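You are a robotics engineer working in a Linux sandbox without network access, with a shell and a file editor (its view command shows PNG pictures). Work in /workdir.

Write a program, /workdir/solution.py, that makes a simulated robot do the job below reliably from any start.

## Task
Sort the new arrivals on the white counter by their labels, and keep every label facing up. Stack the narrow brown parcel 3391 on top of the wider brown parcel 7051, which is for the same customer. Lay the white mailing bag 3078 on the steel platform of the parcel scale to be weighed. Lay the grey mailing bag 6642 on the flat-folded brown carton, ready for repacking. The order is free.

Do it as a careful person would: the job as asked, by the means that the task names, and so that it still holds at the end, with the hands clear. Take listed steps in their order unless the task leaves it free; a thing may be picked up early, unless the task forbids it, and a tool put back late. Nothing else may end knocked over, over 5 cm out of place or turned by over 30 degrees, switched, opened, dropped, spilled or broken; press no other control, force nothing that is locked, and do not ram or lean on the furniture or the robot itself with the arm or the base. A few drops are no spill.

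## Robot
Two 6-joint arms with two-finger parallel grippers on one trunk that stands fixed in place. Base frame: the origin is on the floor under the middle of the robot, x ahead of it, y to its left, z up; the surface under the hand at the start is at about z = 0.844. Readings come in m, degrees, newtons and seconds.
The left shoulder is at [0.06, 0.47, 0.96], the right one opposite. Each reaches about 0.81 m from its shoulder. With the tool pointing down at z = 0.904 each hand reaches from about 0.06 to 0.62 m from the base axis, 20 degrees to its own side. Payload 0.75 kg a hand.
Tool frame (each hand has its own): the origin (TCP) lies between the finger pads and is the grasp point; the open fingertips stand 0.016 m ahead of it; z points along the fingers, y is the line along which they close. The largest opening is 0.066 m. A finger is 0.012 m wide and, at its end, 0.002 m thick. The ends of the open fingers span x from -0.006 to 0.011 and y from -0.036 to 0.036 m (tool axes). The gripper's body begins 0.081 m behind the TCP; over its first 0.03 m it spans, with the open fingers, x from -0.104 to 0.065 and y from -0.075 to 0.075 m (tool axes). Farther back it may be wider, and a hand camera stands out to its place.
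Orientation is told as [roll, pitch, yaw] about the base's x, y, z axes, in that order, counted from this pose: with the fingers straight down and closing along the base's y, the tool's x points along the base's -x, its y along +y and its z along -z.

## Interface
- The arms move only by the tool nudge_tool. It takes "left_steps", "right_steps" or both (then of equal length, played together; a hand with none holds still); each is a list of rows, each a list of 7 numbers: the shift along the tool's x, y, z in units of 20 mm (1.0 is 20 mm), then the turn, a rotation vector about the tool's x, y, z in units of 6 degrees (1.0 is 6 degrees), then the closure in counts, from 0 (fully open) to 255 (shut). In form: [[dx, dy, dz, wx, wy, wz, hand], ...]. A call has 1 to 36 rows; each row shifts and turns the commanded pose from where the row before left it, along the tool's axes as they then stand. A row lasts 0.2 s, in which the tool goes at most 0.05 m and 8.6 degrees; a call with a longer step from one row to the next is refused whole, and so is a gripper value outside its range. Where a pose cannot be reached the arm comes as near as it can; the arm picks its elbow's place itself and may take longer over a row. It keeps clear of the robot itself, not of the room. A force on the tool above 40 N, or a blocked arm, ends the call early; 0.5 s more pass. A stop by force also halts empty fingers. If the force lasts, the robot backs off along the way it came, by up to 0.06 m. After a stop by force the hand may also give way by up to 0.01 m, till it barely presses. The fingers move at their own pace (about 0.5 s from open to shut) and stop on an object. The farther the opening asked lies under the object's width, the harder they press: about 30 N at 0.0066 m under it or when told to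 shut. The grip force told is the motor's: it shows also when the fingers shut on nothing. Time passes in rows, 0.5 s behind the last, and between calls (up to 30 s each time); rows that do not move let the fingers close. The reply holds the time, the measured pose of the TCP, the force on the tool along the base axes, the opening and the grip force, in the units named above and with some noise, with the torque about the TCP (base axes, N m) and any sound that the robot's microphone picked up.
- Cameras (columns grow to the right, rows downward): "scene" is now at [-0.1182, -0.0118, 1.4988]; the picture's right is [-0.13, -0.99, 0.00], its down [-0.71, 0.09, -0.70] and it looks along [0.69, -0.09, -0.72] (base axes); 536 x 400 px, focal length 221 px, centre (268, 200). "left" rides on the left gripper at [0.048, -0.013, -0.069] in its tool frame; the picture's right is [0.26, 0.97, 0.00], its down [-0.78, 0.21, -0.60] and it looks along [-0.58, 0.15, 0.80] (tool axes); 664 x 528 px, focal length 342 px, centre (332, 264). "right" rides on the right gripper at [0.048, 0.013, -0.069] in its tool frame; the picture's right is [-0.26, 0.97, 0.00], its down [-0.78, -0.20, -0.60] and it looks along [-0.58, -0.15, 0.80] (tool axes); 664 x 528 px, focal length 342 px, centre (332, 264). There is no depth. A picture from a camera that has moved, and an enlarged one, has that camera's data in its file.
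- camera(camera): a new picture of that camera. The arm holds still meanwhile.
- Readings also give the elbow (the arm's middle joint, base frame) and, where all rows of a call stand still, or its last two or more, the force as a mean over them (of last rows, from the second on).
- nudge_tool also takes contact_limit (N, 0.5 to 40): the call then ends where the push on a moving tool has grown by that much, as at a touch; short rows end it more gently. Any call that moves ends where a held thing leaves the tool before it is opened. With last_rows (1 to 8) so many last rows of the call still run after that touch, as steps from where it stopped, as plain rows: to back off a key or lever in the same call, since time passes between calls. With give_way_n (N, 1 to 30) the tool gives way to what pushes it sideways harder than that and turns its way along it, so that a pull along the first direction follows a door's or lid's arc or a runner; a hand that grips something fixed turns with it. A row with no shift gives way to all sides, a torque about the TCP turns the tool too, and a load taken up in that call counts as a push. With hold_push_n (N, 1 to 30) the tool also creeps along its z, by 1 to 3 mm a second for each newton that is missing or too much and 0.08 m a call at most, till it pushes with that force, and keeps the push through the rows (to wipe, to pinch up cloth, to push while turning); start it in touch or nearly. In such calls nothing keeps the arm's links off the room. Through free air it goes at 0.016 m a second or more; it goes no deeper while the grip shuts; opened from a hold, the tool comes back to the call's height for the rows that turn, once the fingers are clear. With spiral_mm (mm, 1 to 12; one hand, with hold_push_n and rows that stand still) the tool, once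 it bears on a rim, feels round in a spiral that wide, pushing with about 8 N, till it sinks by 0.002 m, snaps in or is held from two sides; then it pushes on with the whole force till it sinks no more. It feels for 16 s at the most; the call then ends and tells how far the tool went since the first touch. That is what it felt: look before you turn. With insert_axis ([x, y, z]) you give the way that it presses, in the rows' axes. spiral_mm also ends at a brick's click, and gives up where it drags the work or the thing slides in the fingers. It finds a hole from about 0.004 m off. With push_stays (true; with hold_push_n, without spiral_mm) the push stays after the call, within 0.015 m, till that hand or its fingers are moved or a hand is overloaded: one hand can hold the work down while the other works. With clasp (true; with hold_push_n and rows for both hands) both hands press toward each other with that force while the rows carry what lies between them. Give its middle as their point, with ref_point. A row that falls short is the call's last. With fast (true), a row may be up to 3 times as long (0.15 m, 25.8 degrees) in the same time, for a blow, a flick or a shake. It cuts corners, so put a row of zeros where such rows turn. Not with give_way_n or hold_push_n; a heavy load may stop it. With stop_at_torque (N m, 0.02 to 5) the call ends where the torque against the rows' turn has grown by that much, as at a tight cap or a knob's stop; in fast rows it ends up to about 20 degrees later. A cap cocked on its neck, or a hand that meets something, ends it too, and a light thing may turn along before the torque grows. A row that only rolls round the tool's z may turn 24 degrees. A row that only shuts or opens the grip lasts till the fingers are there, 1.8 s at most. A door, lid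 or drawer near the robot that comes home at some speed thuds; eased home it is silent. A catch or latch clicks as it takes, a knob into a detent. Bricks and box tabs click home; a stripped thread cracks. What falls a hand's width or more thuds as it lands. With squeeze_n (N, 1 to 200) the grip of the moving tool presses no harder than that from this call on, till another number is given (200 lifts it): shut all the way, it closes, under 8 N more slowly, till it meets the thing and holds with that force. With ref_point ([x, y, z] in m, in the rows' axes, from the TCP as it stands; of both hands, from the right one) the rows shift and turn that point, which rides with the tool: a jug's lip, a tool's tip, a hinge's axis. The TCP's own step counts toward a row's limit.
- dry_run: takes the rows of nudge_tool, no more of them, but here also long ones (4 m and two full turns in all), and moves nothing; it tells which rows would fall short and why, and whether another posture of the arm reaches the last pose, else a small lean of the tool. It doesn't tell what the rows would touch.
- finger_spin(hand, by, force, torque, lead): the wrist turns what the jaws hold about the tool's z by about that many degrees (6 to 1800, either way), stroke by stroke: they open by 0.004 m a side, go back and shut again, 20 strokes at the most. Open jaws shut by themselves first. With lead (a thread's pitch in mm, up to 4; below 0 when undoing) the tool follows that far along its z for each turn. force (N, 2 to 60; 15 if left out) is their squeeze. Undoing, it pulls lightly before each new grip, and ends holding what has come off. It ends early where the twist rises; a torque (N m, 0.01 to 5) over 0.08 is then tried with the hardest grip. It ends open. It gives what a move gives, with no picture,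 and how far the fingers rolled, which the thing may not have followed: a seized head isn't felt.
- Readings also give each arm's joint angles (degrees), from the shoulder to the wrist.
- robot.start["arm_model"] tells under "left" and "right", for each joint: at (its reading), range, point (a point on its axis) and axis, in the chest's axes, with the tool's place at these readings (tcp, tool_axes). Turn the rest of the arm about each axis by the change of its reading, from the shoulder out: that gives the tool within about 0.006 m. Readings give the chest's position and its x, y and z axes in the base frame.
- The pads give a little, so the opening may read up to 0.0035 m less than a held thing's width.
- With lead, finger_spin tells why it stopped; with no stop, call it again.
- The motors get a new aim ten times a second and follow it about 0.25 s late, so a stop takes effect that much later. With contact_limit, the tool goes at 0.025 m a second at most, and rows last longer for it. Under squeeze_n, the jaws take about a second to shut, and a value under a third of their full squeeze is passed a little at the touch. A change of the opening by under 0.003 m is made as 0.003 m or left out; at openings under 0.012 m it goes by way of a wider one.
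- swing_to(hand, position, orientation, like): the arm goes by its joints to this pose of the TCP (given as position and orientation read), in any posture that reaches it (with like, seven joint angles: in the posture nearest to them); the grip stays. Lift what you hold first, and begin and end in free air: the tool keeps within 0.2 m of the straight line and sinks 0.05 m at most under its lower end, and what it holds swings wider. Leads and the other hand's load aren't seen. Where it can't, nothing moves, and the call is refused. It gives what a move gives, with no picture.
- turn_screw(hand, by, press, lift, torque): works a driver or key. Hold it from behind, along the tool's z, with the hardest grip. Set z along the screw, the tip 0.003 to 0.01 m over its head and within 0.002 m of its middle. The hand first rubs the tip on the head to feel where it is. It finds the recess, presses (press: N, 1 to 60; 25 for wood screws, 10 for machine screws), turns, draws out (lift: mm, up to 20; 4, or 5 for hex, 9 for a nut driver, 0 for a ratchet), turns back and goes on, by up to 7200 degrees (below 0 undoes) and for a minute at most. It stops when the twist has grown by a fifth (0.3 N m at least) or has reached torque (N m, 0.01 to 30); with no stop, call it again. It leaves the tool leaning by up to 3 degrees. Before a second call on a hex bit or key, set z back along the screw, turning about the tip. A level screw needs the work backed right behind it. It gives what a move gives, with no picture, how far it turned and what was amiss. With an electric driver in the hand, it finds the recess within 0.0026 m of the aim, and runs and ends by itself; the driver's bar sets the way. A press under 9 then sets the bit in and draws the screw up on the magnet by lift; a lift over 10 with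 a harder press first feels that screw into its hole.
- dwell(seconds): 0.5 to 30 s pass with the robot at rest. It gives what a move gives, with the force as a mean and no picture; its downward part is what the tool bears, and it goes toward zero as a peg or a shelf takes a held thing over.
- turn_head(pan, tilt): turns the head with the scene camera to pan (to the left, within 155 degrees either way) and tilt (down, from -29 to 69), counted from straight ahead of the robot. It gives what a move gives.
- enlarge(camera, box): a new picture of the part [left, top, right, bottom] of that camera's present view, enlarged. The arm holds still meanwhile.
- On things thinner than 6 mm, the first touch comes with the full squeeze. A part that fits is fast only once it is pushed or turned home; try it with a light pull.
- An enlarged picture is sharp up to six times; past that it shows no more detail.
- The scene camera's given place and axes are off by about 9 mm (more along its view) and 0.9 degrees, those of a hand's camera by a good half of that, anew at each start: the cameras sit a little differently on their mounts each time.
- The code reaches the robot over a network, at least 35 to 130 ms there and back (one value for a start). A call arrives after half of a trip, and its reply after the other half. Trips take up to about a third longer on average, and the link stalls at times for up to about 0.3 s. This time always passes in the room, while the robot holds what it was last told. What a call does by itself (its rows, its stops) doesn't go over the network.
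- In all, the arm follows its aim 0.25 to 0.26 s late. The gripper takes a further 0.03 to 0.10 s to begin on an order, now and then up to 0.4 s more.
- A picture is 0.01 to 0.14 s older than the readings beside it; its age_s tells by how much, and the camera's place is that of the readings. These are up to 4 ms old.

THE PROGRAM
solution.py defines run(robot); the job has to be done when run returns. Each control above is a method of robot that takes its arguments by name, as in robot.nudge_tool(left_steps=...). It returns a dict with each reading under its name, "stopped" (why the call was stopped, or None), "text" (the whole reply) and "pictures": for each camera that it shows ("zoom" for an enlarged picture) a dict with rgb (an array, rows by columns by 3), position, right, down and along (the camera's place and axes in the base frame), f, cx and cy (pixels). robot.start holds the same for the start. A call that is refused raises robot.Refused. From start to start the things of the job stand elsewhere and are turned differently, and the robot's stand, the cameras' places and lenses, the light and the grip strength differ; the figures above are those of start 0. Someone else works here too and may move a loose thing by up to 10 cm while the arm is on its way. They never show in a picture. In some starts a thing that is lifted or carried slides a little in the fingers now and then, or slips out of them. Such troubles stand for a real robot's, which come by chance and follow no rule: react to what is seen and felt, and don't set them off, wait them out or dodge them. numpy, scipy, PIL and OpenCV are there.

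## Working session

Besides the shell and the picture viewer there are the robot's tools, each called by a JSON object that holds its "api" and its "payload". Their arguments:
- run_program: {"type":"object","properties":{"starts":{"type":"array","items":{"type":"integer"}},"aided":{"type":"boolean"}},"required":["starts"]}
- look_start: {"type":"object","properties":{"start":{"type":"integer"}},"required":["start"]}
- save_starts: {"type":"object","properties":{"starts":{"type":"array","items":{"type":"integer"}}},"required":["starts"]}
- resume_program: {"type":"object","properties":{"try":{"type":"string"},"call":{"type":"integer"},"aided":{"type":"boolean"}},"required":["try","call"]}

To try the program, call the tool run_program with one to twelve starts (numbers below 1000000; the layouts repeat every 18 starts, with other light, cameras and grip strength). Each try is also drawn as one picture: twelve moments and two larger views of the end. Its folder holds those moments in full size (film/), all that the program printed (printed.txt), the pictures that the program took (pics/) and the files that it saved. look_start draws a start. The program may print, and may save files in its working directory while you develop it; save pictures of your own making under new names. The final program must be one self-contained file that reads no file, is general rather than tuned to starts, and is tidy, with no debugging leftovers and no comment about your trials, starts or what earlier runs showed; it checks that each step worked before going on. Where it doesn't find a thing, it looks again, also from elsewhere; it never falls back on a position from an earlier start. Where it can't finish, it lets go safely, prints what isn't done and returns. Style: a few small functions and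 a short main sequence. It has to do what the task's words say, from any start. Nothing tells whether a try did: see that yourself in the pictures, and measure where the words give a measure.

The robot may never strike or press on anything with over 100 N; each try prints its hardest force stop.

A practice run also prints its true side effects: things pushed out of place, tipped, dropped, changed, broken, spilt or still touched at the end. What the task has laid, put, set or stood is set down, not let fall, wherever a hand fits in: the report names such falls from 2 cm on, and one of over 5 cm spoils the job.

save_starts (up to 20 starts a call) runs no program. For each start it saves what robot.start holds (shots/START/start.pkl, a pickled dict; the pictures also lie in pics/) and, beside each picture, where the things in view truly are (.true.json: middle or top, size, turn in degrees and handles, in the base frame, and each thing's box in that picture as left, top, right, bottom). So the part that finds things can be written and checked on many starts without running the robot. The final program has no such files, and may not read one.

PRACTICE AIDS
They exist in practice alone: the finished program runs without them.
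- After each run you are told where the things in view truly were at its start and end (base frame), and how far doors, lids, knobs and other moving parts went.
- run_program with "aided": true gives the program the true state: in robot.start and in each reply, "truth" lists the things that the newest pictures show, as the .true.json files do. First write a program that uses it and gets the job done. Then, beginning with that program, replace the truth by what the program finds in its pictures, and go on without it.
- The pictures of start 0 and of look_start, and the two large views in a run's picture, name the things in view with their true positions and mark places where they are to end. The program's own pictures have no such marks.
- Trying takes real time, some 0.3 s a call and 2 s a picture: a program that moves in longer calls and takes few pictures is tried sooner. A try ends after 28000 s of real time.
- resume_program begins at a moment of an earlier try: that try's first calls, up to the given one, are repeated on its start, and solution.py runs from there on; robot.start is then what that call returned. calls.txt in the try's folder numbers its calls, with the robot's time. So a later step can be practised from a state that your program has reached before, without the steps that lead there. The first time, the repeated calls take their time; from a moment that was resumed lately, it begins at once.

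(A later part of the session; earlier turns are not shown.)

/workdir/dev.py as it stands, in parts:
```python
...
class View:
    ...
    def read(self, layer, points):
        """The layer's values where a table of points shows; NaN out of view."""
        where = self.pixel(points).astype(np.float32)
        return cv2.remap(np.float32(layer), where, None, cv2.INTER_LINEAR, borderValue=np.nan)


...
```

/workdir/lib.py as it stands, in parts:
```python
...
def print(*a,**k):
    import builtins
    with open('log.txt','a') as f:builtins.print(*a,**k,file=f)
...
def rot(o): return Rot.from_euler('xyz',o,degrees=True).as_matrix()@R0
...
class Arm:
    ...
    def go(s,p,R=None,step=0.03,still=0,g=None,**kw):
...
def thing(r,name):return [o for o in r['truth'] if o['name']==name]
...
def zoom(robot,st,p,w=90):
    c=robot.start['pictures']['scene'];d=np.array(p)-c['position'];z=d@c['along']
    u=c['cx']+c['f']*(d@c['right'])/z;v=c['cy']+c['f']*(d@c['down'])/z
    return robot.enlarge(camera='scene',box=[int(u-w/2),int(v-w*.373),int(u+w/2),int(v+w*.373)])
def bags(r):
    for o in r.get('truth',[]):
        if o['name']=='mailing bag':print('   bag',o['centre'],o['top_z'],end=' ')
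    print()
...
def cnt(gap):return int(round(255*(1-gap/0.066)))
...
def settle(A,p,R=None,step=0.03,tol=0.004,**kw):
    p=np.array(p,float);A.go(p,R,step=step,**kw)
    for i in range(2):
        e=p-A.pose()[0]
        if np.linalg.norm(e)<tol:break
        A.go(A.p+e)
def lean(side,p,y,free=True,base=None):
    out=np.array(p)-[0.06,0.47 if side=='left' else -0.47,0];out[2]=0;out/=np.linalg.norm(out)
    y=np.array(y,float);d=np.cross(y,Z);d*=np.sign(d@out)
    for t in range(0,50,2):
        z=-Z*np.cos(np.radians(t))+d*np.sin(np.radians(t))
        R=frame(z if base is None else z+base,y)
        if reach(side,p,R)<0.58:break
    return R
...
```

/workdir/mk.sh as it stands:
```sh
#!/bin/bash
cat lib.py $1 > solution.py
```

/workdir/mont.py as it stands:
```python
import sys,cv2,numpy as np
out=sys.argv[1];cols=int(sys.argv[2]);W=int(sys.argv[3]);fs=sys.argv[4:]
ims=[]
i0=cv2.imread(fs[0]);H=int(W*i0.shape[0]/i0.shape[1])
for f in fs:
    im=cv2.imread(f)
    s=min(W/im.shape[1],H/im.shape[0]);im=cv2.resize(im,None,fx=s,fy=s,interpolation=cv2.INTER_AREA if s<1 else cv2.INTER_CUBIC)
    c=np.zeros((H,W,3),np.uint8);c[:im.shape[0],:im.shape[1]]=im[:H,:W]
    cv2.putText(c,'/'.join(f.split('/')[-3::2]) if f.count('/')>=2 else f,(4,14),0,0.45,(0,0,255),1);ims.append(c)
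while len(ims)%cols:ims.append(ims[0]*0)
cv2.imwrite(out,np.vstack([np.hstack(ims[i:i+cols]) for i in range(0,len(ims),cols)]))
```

View /workdir/v/bags.png

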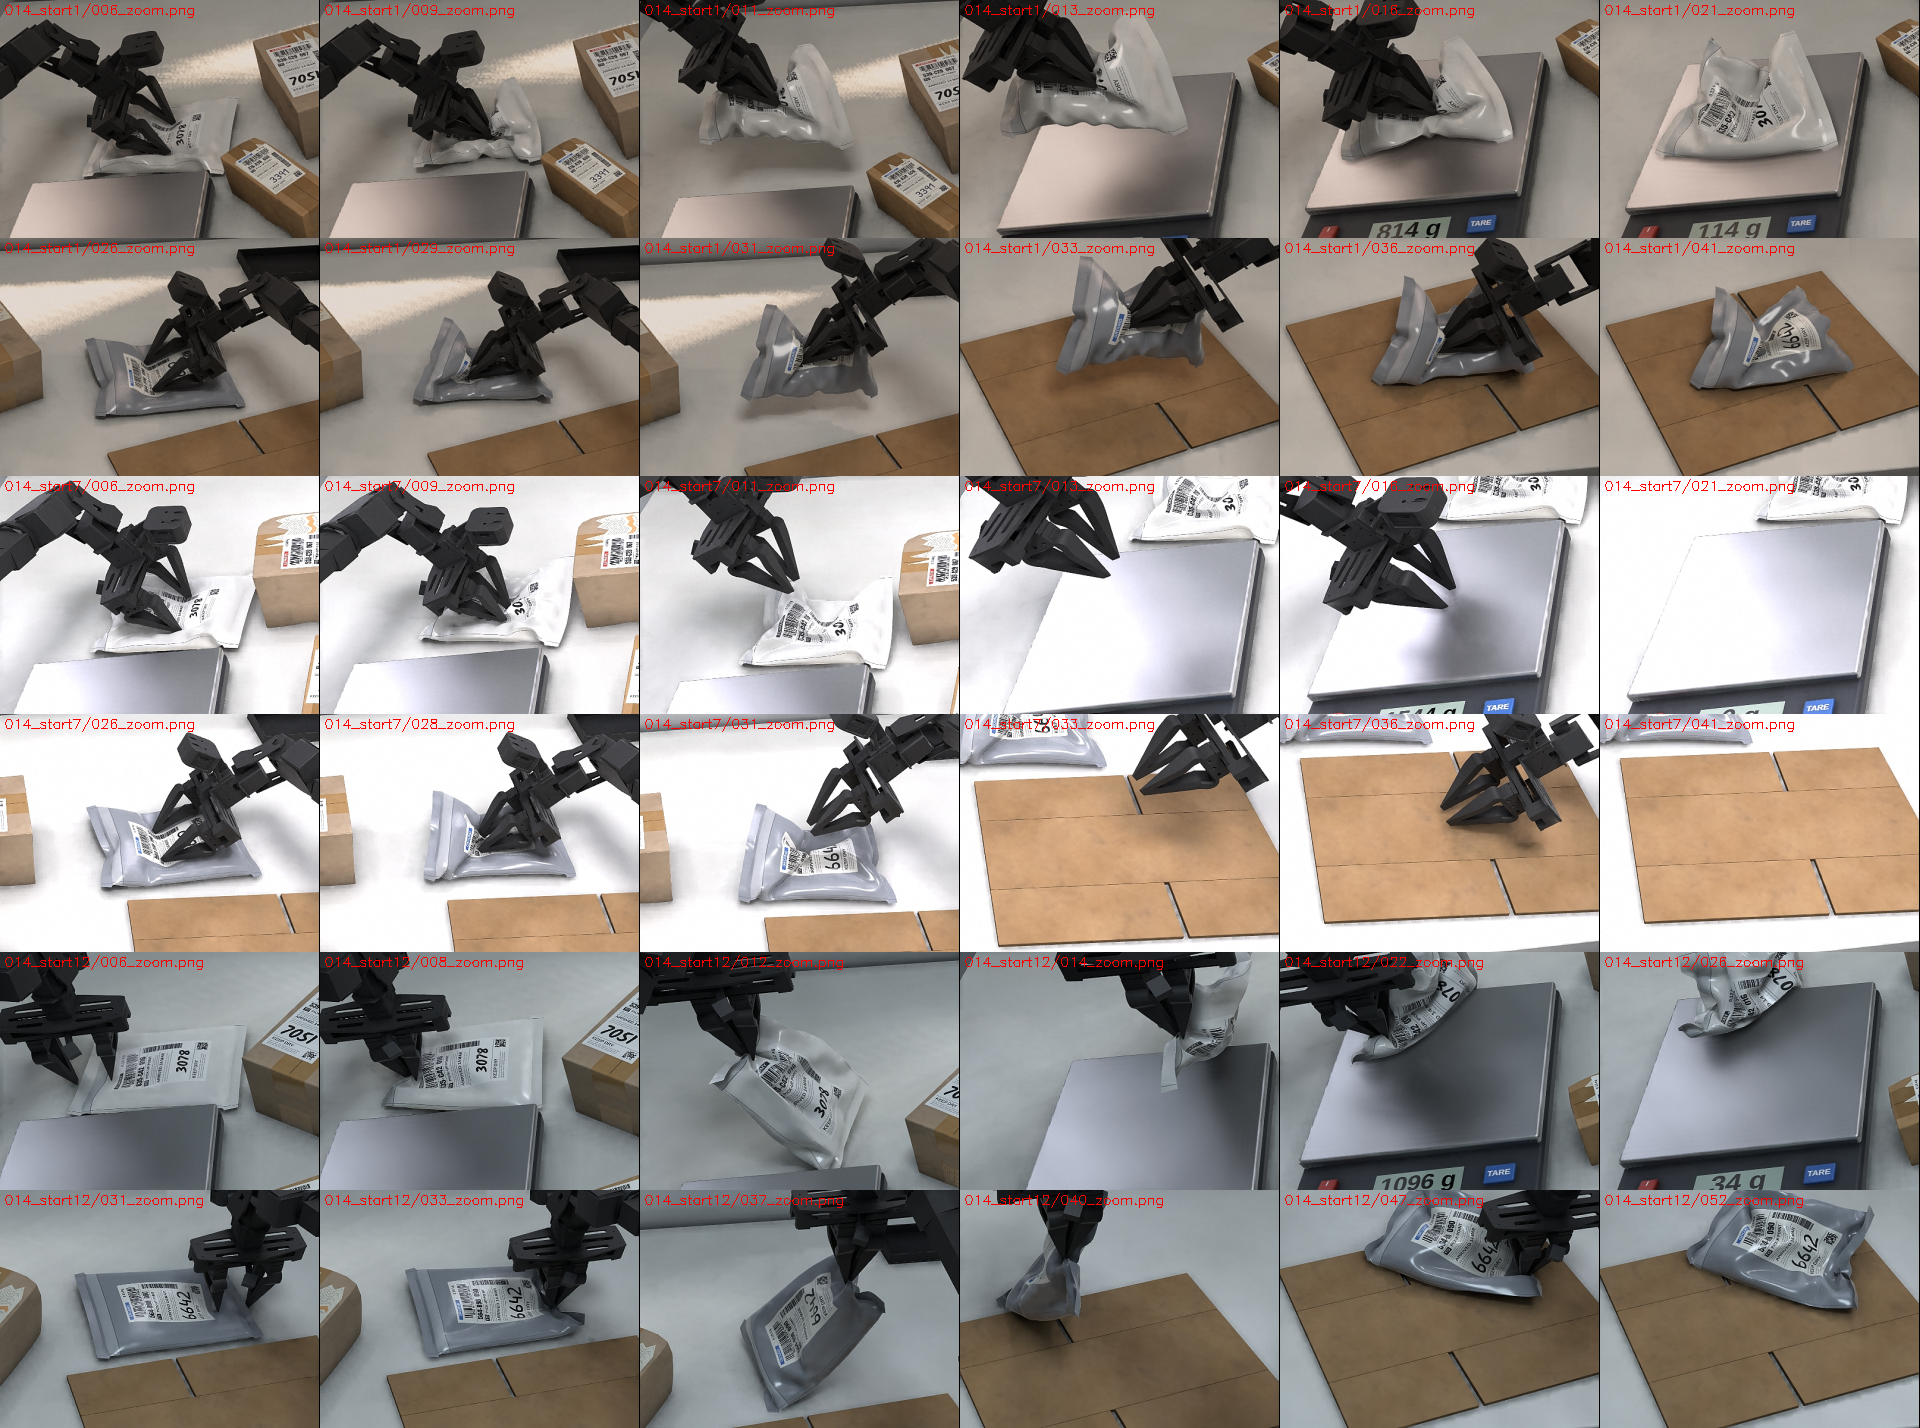

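```bash
cd /workdir && cat > p7.py <<'EOF'
def res(robot,st,A,g,name):
    r=zoom(robot,st,g,w=110)
    o=min(thing(r,'mailing bag'),key=lambda o:np.linalg.norm(np.array(o['centre'])-g))
    c=np.array(o['corners']);print('RES',A.side,name,'off',np.round(np.array(o['centre'])-g,3),'top',round(o['top_z']-g[2],3),'area',round(cv2.contourArea(np.float32(c[:,:2])),4),'gap',st['last'][A.side+'_finger_gap'])
def away(A):
    A.go(A.p+[0,0,0.13],step=0.03)
    A.go([0.3,0.55*(1 if A.side=='left' else -1),1.1],rot([0,0,0]),step=0.045)
def pinch(robot,st,A,c,g,y,gap,name,deep=0.848,off=0):
    c=np.array([c[0]+off,c[1],0.86]);R=lean(A.side,c+Z*0.03,y);v=c+Z*0.03
    A.go(c+[-0.04,0,0.1],R,step=0.04,g=cnt(gap))
    A.go(c+Z*0.03,step=0.02);A.go([c[0],c[1],deep],step=0.008)
    A.go(A.p,g=255,still=3);res(robot,st,A,v,name+' shut')
    h=g[2]-0.844
    A.go(c+[-0.03,0,0.08+h],step=0.02)
    A.go(g+[off,0,0.09],step=0.025);res(robot,st,A,g+Z*0.04,name+' carried')
    A.go(g+[off,0,0.016],step=0.012)
    A.go(A.p,g=cnt(gap+0.01))
    away(A);res(robot,st,A,g,name+' end')
def edge(robot,st,A,c,g,half,inn,out,lift,name):
    gap=inn+out
    e=np.array([c[0]-half-out+gap/2,c[1],0.86]);y=[1 if A.side=='left' else -1,0,0]
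    R=lean(A.side,e+Z*0.05,y)
    e=e-R[:,2]*0.016-Z*0.016
    A.go(e+[-0.03,0,0.12],R,step=0.04,g=cnt(gap))
    A.go(e+Z*0.06,step=0.02);A.go(e-Z*0.003,step=0.01);A.go(A.p,g=255);res(robot,st,A,c,name+' shut')
    top=g[2]+0.016+lift
    settle(A,[e[0],e[1],top],step=0.015)
    A.go([g[0]-0.065,g[1],A.p[2]-0.01],step=0.015);res(robot,st,A,g,name+' carried')
    A.go([g[0]-0.075,g[1],g[2]+0.024],step=0.012)
    A.go(A.p,g=cnt(0.04))
    away(A);res(robot,st,A,g,name+' end')
def run(robot):
    st={'last':robot.start}
    L=Arm(robot,'left',st);R=Arm(robot,'right',st)
    b=sorted(thing(robot.start,'mailing bag'),key=lambda o:o['centre'][1])
    g,w=np.array(b[0]['centre']),np.array(b[1]['centre'])
    ca=np.array(thing(robot.start,'flat-folded carton')[0]['centre'])+Z*0.003;pl=np.array(thing(robot.start,'scale platform')[0]['top'])
    k=round(ca[0]*1000)
    R.go([0.3,-0.55,1.1],rot([0,0,0]),step=0.045)
    for A,c,t,half in ((L,w,pl,0.08),(R,g,ca,0.084)):
        y=[1 if A.side=='left' else -1,0,0]
        if k==396:pinch(robot,st,A,c,t,y,0.022,'P 22')
        if k==392:pinch(robot,st,A,c,t,y,0.034,'P 34')
        if k==412:pinch(robot,st,A,c,t,[0,1,0],0.03,'Py 30 near',off=-0.055)
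        if k==400:edge(robot,st,A,c,t,half,0.012,0.008,0.03,'E 12')
        if k==427:edge(robot,st,A,c,t,half,0.02,0.008,0.03,'E 20')
        if k==417:pinch(robot,st,A,c,t,y,0.028,'Px 28 near',off=-0.06)
EOF
./mk.sh p7.py
```

```text
(no output)
```

{"api": "run_program", "payload": {"starts": [1,7,12,9,10,13], "aided": true}}

```text
start 1: the program ran to its end; ended at 47 s after 27 calls; force stops 0; side effects: none; picture: runs/015_start1/film.png
truly, at the start (base frame, m): parcel middle [0.466, 0.11, 0.881], turned -46.0 degrees; parcel middle [0.679, 0.057, 0.891], turned -68.0 degrees; mailing bag middle [0.624, 0.299, 0.854]; scale platform top [0.399, 0.33, 0.888], turned -90.0 degrees; mailing bag middle [0.638, -0.232, 0.855]; flat-folded carton middle [0.396, -0.331, 0.847], turned -77.0 degrees; scale tare key middle [0.254, 0.25, 0.877], slid to -0.0 (shut 0.0, open 0.002); parcel scale middle [0.37, 0.33, 0.866], turned -90.0 degrees; scale power switch middle [0.255, 0.415, 0.879], turned to 12.0 degrees (shut -12.0, open 12.0)
truly, at the end (base frame, m): parcel middle [0.466, 0.11, 0.881], turned -46.0 degrees; parcel middle [0.679, 0.057, 0.891], turned -68.0 degrees; mailing bag middle [0.632, 0.298, 0.855]; scale platform top [0.399, 0.33, 0.888], turned -90.0 degrees; mailing bag middle [0.638, -0.234, 0.857]; flat-folded carton middle [0.396, -0.331, 0.847], turned -77.0 degrees; scale power switch middle [0.255, 0.415, 0.879], turned to 12.0 degrees (shut -12.0, open 12.0); parcel scale middle [0.37, 0.33, 0.866], turned -90.0 degrees; scale tare key middle [0.254, 0.25, 0.877], slid to -0.0 (shut 0.0, open 0.002)
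truly, parts that move: scale tare key slides from 0 (shut) to 2 (open) mm: -0 at the start, -0 to -0 on the way, -0 at the end; scale power switch turns from -12 (shut) to 12 (open) degrees: 12 at the start, 12 to 12 on the way, 12 at the end

start 7: the program ran to its end; ended at 47 s after 27 calls; force stops 0; side effects: none; picture: runs/015_start7/film.png
truly, at the start (base frame, m): parcel middle [0.403, 0.067, 0.881], turned -96.0 degrees; parcel middle [0.655, 0.071, 0.891], turned 1.0 degrees; mailing bag middle [0.624, 0.299, 0.854]; scale platform top [0.399, 0.33, 0.888], turned -90.0 degrees; mailing bag middle [0.638, -0.232, 0.855]; flat-folded carton middle [0.392, -0.323, 0.847], turned -94.0 degrees; scale tare key middle [0.254, 0.25, 0.877], slid to -0.0 (shut 0.0, open 0.002); parcel scale middle [0.37, 0.33, 0.866], turned -90.0 degrees; scale power switch middle [0.255, 0.415, 0.879], turned to 12.0 degrees (shut -12.0, open 12.0)
truly, at the end (base frame, m): parcel middle [0.403, 0.067, 0.881], turned -96.0 degrees; parcel middle [0.655, 0.071, 0.891], turned 1.0 degrees; mailing bag middle [0.63, 0.292, 0.855]; scale platform top [0.399, 0.33, 0.888], turned -90.0 degrees; mailing bag middle [0.45, -0.304, 0.89]; flat-folded carton middle [0.327, -0.332, 0.847], turned -101.0 degrees; scale power switch middle [0.254, 0.415, 0.879], turned to 12.0 degrees (shut -12.0, open 12.0); parcel scale middle [0.37, 0.33, 0.866], turned -90.0 degrees; scale tare key middle [0.254, 0.25, 0.877], slid to -0.0 (shut 0.0, open 0.002)
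truly, parts that move: scale tare key slides from 0 (shut) to 2 (open) mm: -0 at the start, -0 to -0 on the way, -0 at the end; scale power switch turns from -12 (shut) to 12 (open) degrees: 12 at the start, 12 to 12 on the way, 12 at the end

start 12: the program ran to its end; ended at 44 s after 27 calls; force stops 1, the hardest at 51 N; side effects: none; picture: runs/015_start12/film.png
truly, at the start (base frame, m): parcel middle [0.321, 0.046, 0.881], turned 17.0 degrees; parcel middle [0.575, 0.01, 0.891], turned -125.0 degrees; mailing bag middle [0.624, 0.248, 0.854]; scale platform top [0.399, 0.28, 0.888], turned -90.0 degrees; mailing bag middle [0.638, -0.282, 0.855]; flat-folded carton middle [0.412, -0.315, 0.847], turned 95.0 degrees; scale tare key middle [0.254, 0.2, 0.877], slid to -0.0 (shut 0.0, open 0.002); parcel scale middle [0.37, 0.28, 0.866], turned -90.0 degrees; scale power switch middle [0.255, 0.365, 0.879], turned to 12.0 degrees (shut -12.0, open 12.0)
truly, at the end (base frame, m): parcel middle [0.321, 0.046, 0.881], turned 17.0 degrees; parcel middle [0.575, 0.01, 0.891], turned -125.0 degrees; mailing bag middle [0.608, 0.258, 0.864]; scale platform top [0.399, 0.28, 0.888], turned -90.0 degrees; mailing bag middle [0.616, -0.282, 0.855]; flat-folded carton middle [0.412, -0.315, 0.847], turned 95.0 degrees; scale power switch middle [0.255, 0.365, 0.879], turned to 12.0 degrees (shut -12.0, open 12.0); parcel scale middle [0.37, 0.28, 0.866], turned -90.0 degrees; scale tare key middle [0.254, 0.2, 0.877], slid to -0.0 (shut 0.0, open 0.002)
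truly, parts that move: scale tare key slides from 0 (shut) to 2 (open) mm: -0 at the start, -0 to -0 on the way, -0 at the end; scale power switch turns from -12 (shut) to 12 (open) degrees: 12 at the start, 12 to 12 on the way, 12 at the end

start 9: the program ran to its end; ended at 46 s after 30 calls; force stops 0; side effects: none; picture: runs/015_start9/film.png
truly, at the start (base frame, m): parcel middle [0.395, 0.002, 0.881], turned -148.0 degrees; parcel middle [0.649, 0.04, 0.891], turned 95.0 degrees; mailing bag middle [0.624, 0.248, 0.854]; scale platform top [0.399, 0.28, 0.888], turned -90.0 degrees; mailing bag middle [0.638, -0.282, 0.855]; flat-folded carton middle [0.4, -0.317, 0.847], turned 93.0 degrees; scale tare key middle [0.254, 0.2, 0.877], slid to -0.0 (shut 0.0, open 0.002); parcel scale middle [0.37, 0.28, 0.866], turned -90.0 degrees; scale power switch middle [0.255, 0.365, 0.879], turned to 12.0 degrees (shut -12.0, open 12.0)
truly, at the end (base frame, m): parcel middle [0.395, 0.002, 0.881], turned -148.0 degrees; parcel middle [0.649, 0.04, 0.891], turned 95.0 degrees; mailing bag middle [0.617, 0.253, 0.854]; scale platform top [0.399, 0.28, 0.888], turned -90.0 degrees; mailing bag middle [0.64, -0.284, 0.855]; flat-folded carton middle [0.4, -0.317, 0.847], turned 93.0 degrees; scale power switch middle [0.255, 0.365, 0.879], turned to 12.0 degrees (shut -12.0, open 12.0); parcel scale middle [0.37, 0.28, 0.866], turned -90.0 degrees; scale tare key middle [0.254, 0.2, 0.877], slid to -0.0 (shut 0.0, open 0.002)
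truly, parts that move: scale tare key slides from 0 (shut) to 2 (open) mm: -0 at the start, -0 to -0 on the way, -0 at the end; scale power switch turns from -12 (shut) to 12 (open) degrees: 12 at the start, 12 to 12 on the way, 12 at the end

start 10: the program ran to its end; ended at 47 s after 30 calls; force stops 0; side effects: none; picture: runs/015_start10/film.png
truly, at the start (base frame, m): parcel middle [0.322, 0.017, 0.881], turned -62.0 degrees; parcel middle [0.623, 0.003, 0.891], turned 114.0 degrees; mailing bag middle [0.624, 0.249, 0.854]; scale platform top [0.399, 0.28, 0.888], turned -90.0 degrees; mailing bag middle [0.639, -0.285, 0.855]; flat-folded carton middle [0.427, -0.333, 0.847], turned -91.0 degrees; scale tare key middle [0.254, 0.2, 0.877], slid to -0.0 (shut 0.0, open 0.002); parcel scale middle [0.37, 0.28, 0.866], turned -90.0 degrees; scale power switch middle [0.255, 0.365, 0.879], turned to 12.0 degrees (shut -12.0, open 12.0)
truly, at the end (base frame, m): parcel middle [0.322, 0.017, 0.881], turned -62.0 degrees; parcel middle [0.623, 0.003, 0.891], turned 114.0 degrees; mailing bag middle [0.391, 0.28, 0.909]; scale platform top [0.399, 0.28, 0.888], turned -90.0 degrees; mailing bag middle [0.633, -0.286, 0.856]; flat-folded carton middle [0.424, -0.334, 0.847], turned -90.0 degrees; scale power switch middle [0.255, 0.365, 0.879], turned to 12.0 degrees (shut -12.0, open 12.0); parcel scale middle [0.37, 0.28, 0.866], turned -90.0 degrees; scale tare key middle [0.254, 0.2, 0.877], slid to -0.0 (shut 0.0, open 0.002)
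truly, parts that move: scale tare key slides from 0 (shut) to 2 (open) mm: -0 at the start, -0 to -0 on the way, -0 at the end; scale power switch turns from -12 (shut) to 12 (open) degrees: 12 at the start, 12 to 12 on the way, 12 at the end

start 13: the program ran to its end; ended at 45 s after 27 calls; force stops 0; side effects: none; picture: runs/015_start13/film.png
truly, at the start (base frame, m): parcel middle [0.32, 0.077, 0.881], turned -59.0 degrees; parcel middle [0.563, 0.009, 0.891], turned -94.0 degrees; mailing bag middle [0.624, 0.248, 0.854]; scale platform top [0.399, 0.28, 0.888], turned -90.0 degrees; mailing bag middle [0.638, -0.283, 0.855]; flat-folded carton middle [0.417, -0.352, 0.847], turned -79.0 degrees; scale tare key middle [0.254, 0.2, 0.877], slid to -0.0 (shut 0.0, open 0.002); parcel scale middle [0.37, 0.28, 0.866], turned -90.0 degrees; scale power switch middle [0.255, 0.365, 0.879], turned to 12.0 degrees (shut -12.0, open 12.0)
truly, at the end (base frame, m): parcel middle [0.32, 0.077, 0.881], turned -59.0 degrees; parcel middle [0.563, 0.009, 0.891], turned -94.0 degrees; mailing bag middle [0.359, 0.268, 0.907]; scale platform top [0.399, 0.28, 0.888], turned -90.0 degrees; mailing bag middle [0.412, -0.334, 0.882]; flat-folded carton middle [0.403, -0.353, 0.847], turned -79.0 degrees; scale power switch middle [0.255, 0.365, 0.879], turned to 12.0 degrees (shut -12.0, open 12.0); parcel scale middle [0.37, 0.28, 0.866], turned -90.0 degrees; scale tare key middle [0.254, 0.2, 0.877], slid to -0.0 (shut 0.0, open 0.002)
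truly, parts that move: scale tare key slides from 0 (shut) to 2 (open) mm: -0 at the start, -0 to -0 on the way, -0 at the end; scale power switch turns from -12 (shut) to 12 (open) degrees: 12 at the start, 12 to 12 on the way, 12 at the end
```

```bash
cd /workdir && for k in 1 7 12 9 10 13; do grep -h RES runs/015_start$k/log.txt; done; python3 mont.py v/bags.png 6 320 $(for k in 1 7 12 9 10 13; do ls runs/015_start$k/pics/*zoom.png; done)
```

```text
RES left P 22 shut off [ 0.012 -0.003 -0.035] top -0.015 area 0.033 gap 0.0
RES left P 22 carried off [ 0.233 -0.032 -0.073] top -0.055 area 0.0336 gap 0.0
RES left P 22 end off [ 0.233 -0.032 -0.033] top -0.015 area 0.0336 gap 0.032
RES right P 22 shut off [ 0.003 -0.001 -0.033] top -0.01 area 0.0375 gap 0.0
RES right P 22 carried off [ 0.242  0.097 -0.033] top -0.011 area 0.0381 gap 0.0
RES right P 22 end off [0.242 0.097 0.007] top 0.029 area 0.0381 gap 0.032
RES left P 34 shut off [ 0.017 -0.012 -0.035] top -0.018 area 0.033 gap 0.0
RES left P 34 carried off [ 0.231 -0.038 -0.073] top -0.056 area 0.0333 gap 0.0
RES left P 34 end off [ 0.231 -0.038 -0.033] top -0.016 area 0.0333 gap 0.0444
RES right P 34 shut off [ 0.002 -0.003 -0.028] top 0.013 area 0.0307 gap 0.0007
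RES right P 34 carried off [0.046 0.015 0.014] top 0.075 area 0.0118 gap 0.0007
RES right P 34 end off [0.058 0.019 0.04 ] top 0.104 area 0.0122 gap 0.0443
RES left Py 30 near shut off [ 0.051  0.004 -0.028] top 0.01 area 0.0299 gap 0.0013
RES left Py 30 near carried off [ 0.209 -0.022 -0.064] top -0.025 area 0.0286 gap 0.0
RES left Py 30 near end off [ 0.209 -0.022 -0.024] top 0.015 area 0.0286 gap 0.04
RES right Py 30 near shut off [ 0.048  0.004 -0.033] top -0.007 area 0.0391 gap 0.0
RES right Py 30 near carried off [ 0.204  0.033 -0.035] top -0.021 area 0.0398 gap 0.0
RES right Py 30 near end off [0.204 0.033 0.005] top 0.019 area 0.0398 gap 0.04
RES left E 12 shut off [-0.009  0.005  0.005] top 0.027 area 0.0335 gap 0.0
RES left E 12 carried off [ 0.218 -0.027 -0.034] top -0.02 area 0.0345 gap 0.0
RES left E 12 end off [ 0.218 -0.027 -0.034] top -0.02 area 0.0345 gap 0.0401
RES right E 12 shut off [ 0.    -0.002  0.004] top 0.024 area 0.0391 gap 0.0
RES right E 12 carried off [0.24  0.033 0.005] top 0.021 area 0.0399 gap 0.0
RES right E 12 end off [0.24  0.033 0.005] top 0.021 area 0.0399 gap 0.0401
RES left E 20 shut off [-0.009  0.002  0.003] top 0.026 area 0.0329 gap 0.0104
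RES left E 20 carried off [0.    0.001 0.026] top 0.062 area 0.0223 gap 0.0104
RES left E 20 end off [-0.008  0.     0.021] top 0.059 area 0.0224 gap 0.0406
RES right E 20 shut off [-0.005  0.001  0.001] top 0.022 area 0.0395 gap 0.0
RES right E 20 carried off [0.206 0.047 0.006] top 0.028 area 0.0397 gap 0.0
RES right E 20 end off [0.206 0.047 0.006] top 0.028 area 0.0397 gap 0.04
RES left Px 28 near shut off [ 0.054  0.    -0.031] top -0.002 area 0.032 gap 0.0146
RES left Px 28 near carried off [-0.03  -0.003 -0.002] top 0.048 area 0.0214 gap 0.0006
RES left Px 28 near end off [-0.04  -0.012  0.019] top 0.064 area 0.0235 gap 0.0378
RES right Px 28 near shut off [ 0.059 -0.007 -0.027] top 0.025 area 0.0357 gap 0.0112
RES right Px 28 near carried off [-0.019  0.018  0.007] top 0.08 area 0.0212 gap 0.009
RES right Px 28 near end off [-0.005  0.018  0.032] top 0.096 area 0.0262 gap 0.0376
```

View /workdir/v/bags.png

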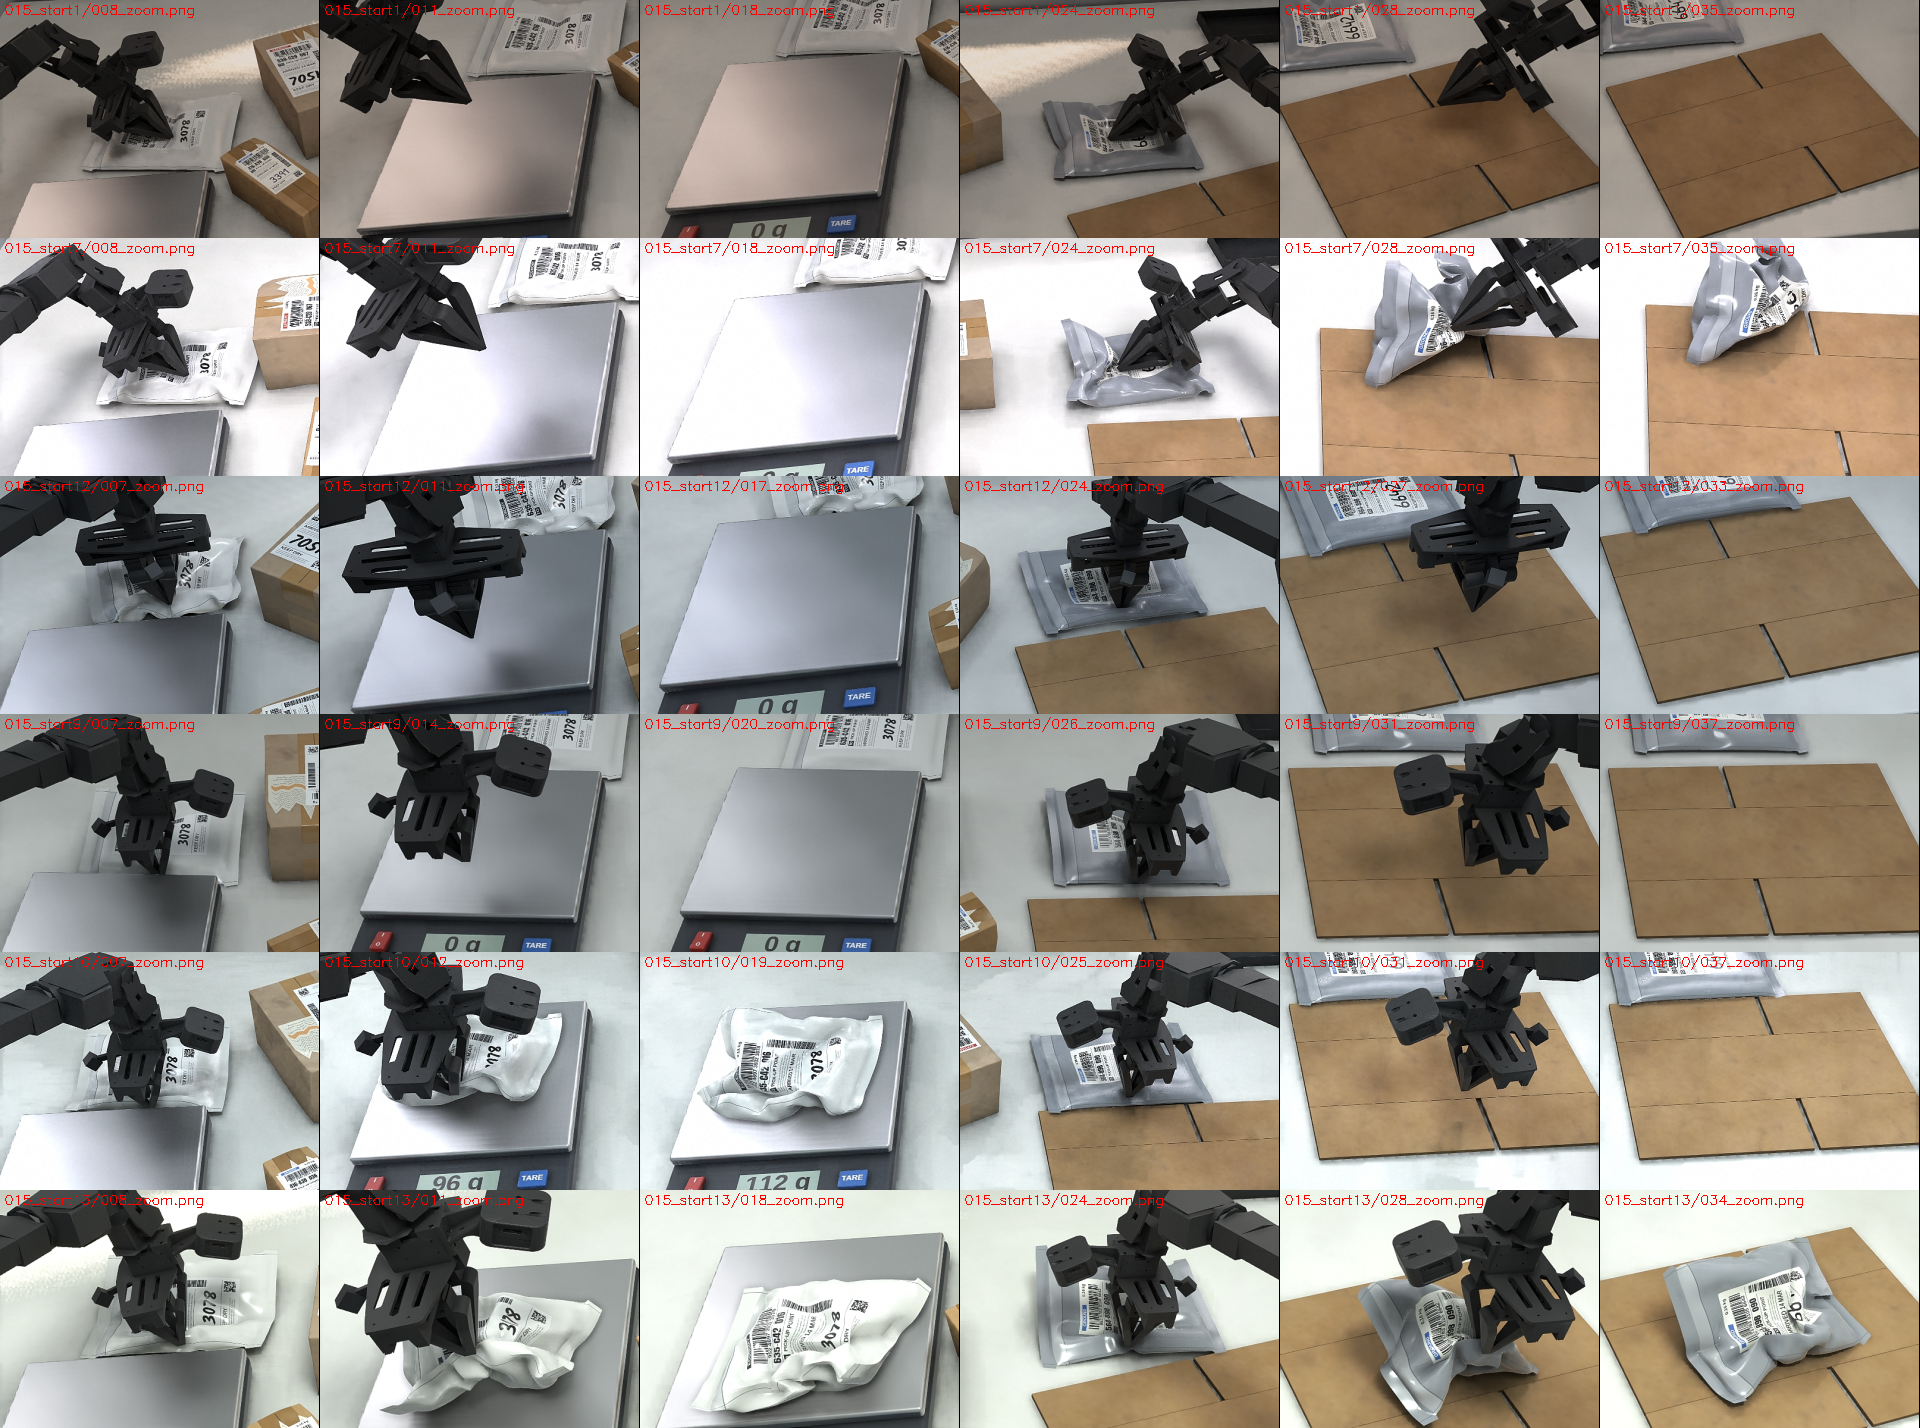

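```bash
cd /workdir && python3 - <<'EOF'
s=open('p7.py').read()
s=s.replace("name,deep=0.848,off=0):","name,deep=0.848,off=0,sq=200):").replace("A.go(A.p,g=255,still=3);res","A.go(A.p,g=255,still=3,squeeze_n=sq);res")
s=s.replace("inn,out,lift,name):","inn,out,lift,name,sq=200):").replace("A.go(A.p,g=255);res","A.go(A.p,g=255,still=3,squeeze_n=sq);res")
s=s[:s.index("        if k==396")]+'''        if k==396:pinch(robot,st,A,c,t,y,0.056,'P 56 sq5',sq=5)
        if k==392:pinch(robot,st,A,c,t,y,0.056,'P 56 sq12',sq=12)
        if k==412:edge(robot,st,A,c,t,half,0.04,0.008,0.03,'E 40 sq8',8)
        if k==400:edge(robot,st,A,c,t,half,0.03,0.008,0.03,'E 30 sq5',5)
        if k==427:edge(robot,st,A,c,t,half,0.03,0.008,0.03,'E 30 sq12',12)
        if k==417:edge(robot,st,A,c,t,half,0.03,0.008,0.03,'E 30 sq200',200)
'''
open('p8.py','w').write(s)
EOF
./mk.sh p8.py
cat > show.sh <<'EOF'
#!/bin/bash
r=$1; c=$2; w=$3; shift 3
for k in "$@"; do grep -h RES runs/${r}_start$k/log.txt | cut -c5-; done
python3 mont.py v/bags.png $c $w $(for k in "$@"; do ls runs/${r}_start$k/pics/*zoom.png; done)
EOF
chmod +x show.sh
```

```text
(no output)
```

{"api": "run_program", "payload": {"starts": [1,7,12,9,10,13], "aided": true}}

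```text
start 1: the program ran to its end; ended at 54 s after 27 calls; force stops 0; side effects: none; picture: runs/016_start1/film.png
truly, at the start (base frame, m): parcel middle [0.466, 0.11, 0.881], turned -46.0 degrees; parcel middle [0.679, 0.057, 0.891], turned -68.0 degrees; mailing bag middle [0.624, 0.299, 0.854]; scale platform top [0.399, 0.33, 0.888], turned -90.0 degrees; mailing bag middle [0.638, -0.232, 0.855]; flat-folded carton middle [0.396, -0.331, 0.847], turned -77.0 degrees; scale tare key middle [0.254, 0.25, 0.877], slid to -0.0 (shut 0.0, open 0.002); parcel scale middle [0.37, 0.33, 0.866], turned -90.0 degrees; scale power switch middle [0.255, 0.415, 0.879], turned to 12.0 degrees (shut -12.0, open 12.0)
truly, at the end (base frame, m): parcel middle [0.466, 0.11, 0.881], turned -46.0 degrees; parcel middle [0.679, 0.057, 0.891], turned -68.0 degrees; mailing bag middle [0.41, 0.331, 0.918]; scale platform top [0.399, 0.33, 0.888], turned -90.0 degrees; mailing bag middle [0.455, -0.321, 0.88]; flat-folded carton middle [0.286, -0.377, 0.847], turned -78.0 degrees; scale power switch middle [0.255, 0.415, 0.879], turned to 12.0 degrees (shut -12.0, open 12.0); parcel scale middle [0.37, 0.33, 0.866], turned -90.0 degrees; scale tare key middle [0.254, 0.25, 0.877], slid to -0.0 (shut 0.0, open 0.002)
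truly, parts that move: scale tare key slides from 0 (shut) to 2 (open) mm: -0 at the start, -0 to -0 on the way, -0 at the end; scale power switch turns from -12 (shut) to 12 (open) degrees: 12 at the start, 12 to 12 on the way, 12 at the end

start 7: the program ran to its end; ended at 55 s after 27 calls; force stops 1, the hardest at 44 N; side effects: none; picture: runs/016_start7/film.png
truly, at the start (base frame, m): parcel middle [0.403, 0.067, 0.881], turned -96.0 degrees; parcel middle [0.655, 0.071, 0.891], turned 1.0 degrees; mailing bag middle [0.624, 0.299, 0.854]; scale platform top [0.399, 0.33, 0.888], turned -90.0 degrees; mailing bag middle [0.638, -0.232, 0.855]; flat-folded carton middle [0.392, -0.323, 0.847], turned -94.0 degrees; scale tare key middle [0.254, 0.25, 0.877], slid to -0.0 (shut 0.0, open 0.002); parcel scale middle [0.37, 0.33, 0.866], turned -90.0 degrees; scale power switch middle [0.255, 0.415, 0.879], turned to 12.0 degrees (shut -12.0, open 12.0)
truly, at the end (base frame, m): parcel middle [0.403, 0.067, 0.881], turned -96.0 degrees; parcel middle [0.655, 0.071, 0.891], turned 1.0 degrees; mailing bag middle [0.632, 0.302, 0.859]; scale platform top [0.395, 0.33, 0.888], turned -90.0 degrees; mailing bag middle [0.432, -0.3, 0.888]; flat-folded carton middle [0.306, -0.351, 0.847], turned -93.0 degrees; scale power switch middle [0.251, 0.416, 0.879], turned to 12.0 degrees (shut -12.0, open 12.0); parcel scale middle [0.366, 0.33, 0.866], turned -90.0 degrees; scale tare key middle [0.25, 0.251, 0.877], slid to -0.0 (shut 0.0, open 0.002)
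truly, parts that move: scale tare key slides from 0 (shut) to 2 (open) mm: -0 at the start, -0 to -0 on the way, -0 at the end; scale power switch turns from -12 (shut) to 12 (open) degrees: 12 at the start, 12 to 12 on the way, 12 at the end

start 12: the program ran to its end; ended at 50 s after 31 calls; force stops 0; side effects: none; picture: runs/016_start12/film.png
truly, at the start (base frame, m): parcel middle [0.321, 0.046, 0.881], turned 17.0 degrees; parcel middle [0.575, 0.01, 0.891], turned -125.0 degrees; mailing bag middle [0.624, 0.248, 0.854]; scale platform top [0.399, 0.28, 0.888], turned -90.0 degrees; mailing bag middle [0.638, -0.282, 0.855]; flat-folded carton middle [0.412, -0.315, 0.847], turned 95.0 degrees; scale tare key middle [0.254, 0.2, 0.877], slid to -0.0 (shut 0.0, open 0.002); parcel scale middle [0.37, 0.28, 0.866], turned -90.0 degrees; scale power switch middle [0.255, 0.365, 0.879], turned to 12.0 degrees (shut -12.0, open 12.0)
truly, at the end (base frame, m): parcel middle [0.321, 0.046, 0.881], turned 17.0 degrees; parcel middle [0.575, 0.01, 0.891], turned -125.0 degrees; mailing bag middle [0.571, 0.263, 0.872]; scale platform top [0.399, 0.28, 0.888], turned -90.0 degrees; mailing bag middle [0.389, -0.303, 0.88]; flat-folded carton middle [0.327, -0.325, 0.847], turned 95.0 degrees; scale power switch middle [0.255, 0.365, 0.879], turned to 12.0 degrees (shut -12.0, open 12.0); parcel scale middle [0.37, 0.28, 0.866], turned -90.0 degrees; scale tare key middle [0.254, 0.2, 0.877], slid to -0.0 (shut 0.0, open 0.002)
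truly, parts that move: scale tare key slides from 0 (shut) to 2 (open) mm: -0 at the start, -0 to -0 on the way, -0 at the end; scale power switch turns from -12 (shut) to 12 (open) degrees: 12 at the start, 12 to 12 on the way, 12 at the end

start 9: the program ran to its end; ended at 51 s after 30 calls; force stops 0; side effects: flat carton is still touched; picture: runs/016_start9/film.png
truly, at the start (base frame, m): parcel middle [0.395, 0.002, 0.881], turned -148.0 degrees; parcel middle [0.649, 0.04, 0.891], turned 95.0 degrees; mailing bag middle [0.624, 0.248, 0.854]; scale platform top [0.399, 0.28, 0.888], turned -90.0 degrees; mailing bag middle [0.638, -0.282, 0.855]; flat-folded carton middle [0.4, -0.317, 0.847], turned 93.0 degrees; scale tare key middle [0.254, 0.2, 0.877], slid to -0.0 (shut 0.0, open 0.002); parcel scale middle [0.37, 0.28, 0.866], turned -90.0 degrees; scale power switch middle [0.255, 0.365, 0.879], turned to 12.0 degrees (shut -12.0, open 12.0)
truly, at the end (base frame, m): parcel middle [0.395, 0.002, 0.881], turned -148.0 degrees; parcel middle [0.649, 0.04, 0.891], turned 95.0 degrees; mailing bag middle [0.595, 0.258, 0.863]; scale platform top [0.399, 0.28, 0.888], turned -90.0 degrees; mailing bag middle [0.395, -0.295, 0.874]; flat-folded carton middle [0.292, -0.327, 0.847], turned 92.0 degrees; scale power switch middle [0.255, 0.365, 0.879], turned to 12.0 degrees (shut -12.0, open 12.0); parcel scale middle [0.37, 0.28, 0.866], turned -90.0 degrees; scale tare key middle [0.254, 0.2, 0.877], slid to -0.0 (shut 0.0, open 0.002)
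truly, parts that move: scale tare key slides from 0 (shut) to 2 (open) mm: -0 at the start, -0 to -0 on the way, -0 at the end; scale power switch turns from -12 (shut) to 12 (open) degrees: 12 at the start, 12 to 12 on the way, 12 at the end

start 10: the program ran to its end; ended at 51 s after 30 calls; force stops 0; side effects: none; picture: runs/016_start10/film.png
truly, at the start (base frame, m): parcel middle [0.322, 0.017, 0.881], turned -62.0 degrees; parcel middle [0.623, 0.003, 0.891], turned 114.0 degrees; mailing bag middle [0.624, 0.249, 0.854]; scale platform top [0.399, 0.28, 0.888], turned -90.0 degrees; mailing bag middle [0.639, -0.285, 0.855]; flat-folded carton middle [0.427, -0.333, 0.847], turned -91.0 degrees; scale tare key middle [0.254, 0.2, 0.877], slid to -0.0 (shut 0.0, open 0.002); parcel scale middle [0.37, 0.28, 0.866], turned -90.0 degrees; scale power switch middle [0.255, 0.365, 0.879], turned to 12.0 degrees (shut -12.0, open 12.0)
truly, at the end (base frame, m): parcel middle [0.322, 0.017, 0.881], turned -62.0 degrees; parcel middle [0.623, 0.003, 0.891], turned 114.0 degrees; mailing bag middle [0.595, 0.249, 0.86]; scale platform top [0.399, 0.28, 0.888], turned -90.0 degrees; mailing bag middle [0.414, -0.3, 0.873]; flat-folded carton middle [0.319, -0.323, 0.847], turned -98.0 degrees; scale power switch middle [0.255, 0.365, 0.879], turned to 12.0 degrees (shut -12.0, open 12.0); parcel scale middle [0.37, 0.28, 0.866], turned -90.0 degrees; scale tare key middle [0.254, 0.2, 0.877], slid to -0.0 (shut 0.0, open 0.002)
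truly, parts that move: scale tare key slides from 0 (shut) to 2 (open) mm: -0 at the start, -0 to -0 on the way, -0 at the end; scale power switch turns from -12 (shut) to 12 (open) degrees: 12 at the start, 12 to 12 on the way, 12 at the end

start 13: the program ran to its end; ended at 46 s after 30 calls; force stops 0; side effects: none; picture: runs/016_start13/film.png
truly, at the start (base frame, m): parcel middle [0.32, 0.077, 0.881], turned -59.0 degrees; parcel middle [0.563, 0.009, 0.891], turned -94.0 degrees; mailing bag middle [0.624, 0.248, 0.854]; scale platform top [0.399, 0.28, 0.888], turned -90.0 degrees; mailing bag middle [0.638, -0.283, 0.855]; flat-folded carton middle [0.417, -0.352, 0.847], turned -79.0 degrees; scale tare key middle [0.254, 0.2, 0.877], slid to -0.0 (shut 0.0, open 0.002); parcel scale middle [0.37, 0.28, 0.866], turned -90.0 degrees; scale power switch middle [0.255, 0.365, 0.879], turned to 12.0 degrees (shut -12.0, open 12.0)
truly, at the end (base frame, m): parcel middle [0.32, 0.077, 0.881], turned -59.0 degrees; parcel middle [0.563, 0.009, 0.891], turned -94.0 degrees; mailing bag middle [0.399, 0.266, 0.923]; mailing bag middle [0.406, -0.345, 0.882]; flat-folded carton middle [0.372, -0.365, 0.847], turned -79.0 degrees; scale power switch middle [0.255, 0.365, 0.879], turned to 12.0 degrees (shut -12.0, open 12.0); parcel scale middle [0.37, 0.28, 0.866], turned -90.0 degrees; scale tare key middle [0.254, 0.2, 0.877], slid to -0.0 (shut 0.0, open 0.002)
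truly, parts that move: scale tare key slides from 0 (shut) to 2 (open) mm: -0 at the start, -0 to -0 on the way, -0 at the end; scale power switch turns from -12 (shut) to 12 (open) degrees: 12 at the start, 12 to 12 on the way, 12 at the end
```

```bash
cd /workdir && ./show.sh 016 6 300 1 7 12 9 10 13
```

```text
left P 56 sq5 shut off [ 0.009 -0.004 -0.027] top 0.005 area 0.0254 gap 0.0146
left P 56 sq5 carried off [ 0.018 -0.002  0.021] top 0.065 area 0.018 gap 0.0039
left P 56 sq5 end off [0.011 0.001 0.03 ] top 0.087 area 0.0195 gap 0.066
right P 56 sq5 shut off [ 0.004 -0.002 -0.026] top 0.013 area 0.0287 gap 0.0176
right P 56 sq5 carried off [0.04  0.008 0.009] top 0.092 area 0.0081 gap 0.0025
right P 56 sq5 end off [0.059 0.01  0.03 ] top 0.117 area 0.0072 gap 0.066
left P 56 sq12 shut off [ 0.031 -0.005 -0.033] top -0.005 area 0.0313 gap 0.0
left P 56 sq12 carried off [ 0.233 -0.028 -0.069] top -0.035 area 0.0309 gap 0.0
left P 56 sq12 end off [ 0.233 -0.028 -0.029] top 0.005 area 0.0309 gap 0.066
right P 56 sq12 shut off [ 0.001 -0.003 -0.026] top 0.017 area 0.0296 gap 0.0016
right P 56 sq12 carried off [0.021 0.013 0.024] top 0.108 area 0.0081 gap 0.0006
right P 56 sq12 end off [0.04  0.023 0.038] top 0.123 area 0.014 gap 0.066
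left E 40 sq8 shut off [-0.011  0.005  0.003] top 0.029 area 0.0326 gap 0.0226
left E 40 sq8 carried off [ 0.172 -0.017 -0.015] top 0.029 area 0.0175 gap 0.0
left E 40 sq8 end off [ 0.172 -0.017 -0.016] top 0.029 area 0.0173 gap 0.04
right E 40 sq8 shut off [-0.013 -0.005  0.004] top 0.038 area 0.037 gap 0.0153
right E 40 sq8 carried off [-0.021  0.015  0.03 ] top 0.077 area 0.0241 gap 0.0148
right E 40 sq8 end off [-0.023  0.012  0.03 ] top 0.08 area 0.0254 gap 0.0398
left E 30 sq5 shut off [-0.011  0.     0.001] top 0.024 area 0.0331 gap 0.0204
left E 30 sq5 carried off [ 0.196 -0.022 -0.025] top -0.002 area 0.0305 gap 0.0
left E 30 sq5 end off [ 0.196 -0.022 -0.025] top -0.002 area 0.0305 gap 0.0401
right E 30 sq5 shut off [-0.008 -0.001  0.002] top 0.028 area 0.0389 gap 0.017
right E 30 sq5 carried off [0.    0.022 0.022] top 0.063 area 0.0254 gap 0.015
right E 30 sq5 end off [-0.005  0.022  0.024] top 0.07 area 0.0274 gap 0.0401
left E 30 sq12 shut off [-0.008 -0.001  0.002] top 0.026 area 0.0326 gap 0.0211
left E 30 sq12 carried off [ 0.196 -0.031 -0.028] top 0.008 area 0.0291 gap 0.0
left E 30 sq12 end off [ 0.196 -0.031 -0.028] top 0.008 area 0.0291 gap 0.04
right E 30 sq12 shut off [-0.01  -0.003  0.005] top 0.041 area 0.0371 gap 0.0181
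right E 30 sq12 carried off [-0.02   0.034  0.027] top 0.085 area 0.0235 gap 0.0131
right E 30 sq12 end off [-0.013  0.033  0.023] top 0.08 area 0.0256 gap 0.0398
left E 30 sq200 shut off [-0.013 -0.01   0.003] top 0.024 area 0.0329 gap 0.0006
left E 30 sq200 carried off [-0.005 -0.018  0.037] top 0.094 area 0.0153 gap 0.0003
left E 30 sq200 end off [ 0.    -0.014  0.035] top 0.093 area 0.0172 gap 0.0403
right E 30 sq200 shut off [-0.007 -0.001  0.002] top 0.029 area 0.0388 gap 0.0118
right E 30 sq200 carried off [-0.002  0.008  0.027] top 0.071 area 0.0247 gap 0.0102
right E 30 sq200 end off [-0.011  0.007  0.032] top 0.089 area 0.0263 gap 0.0403
```

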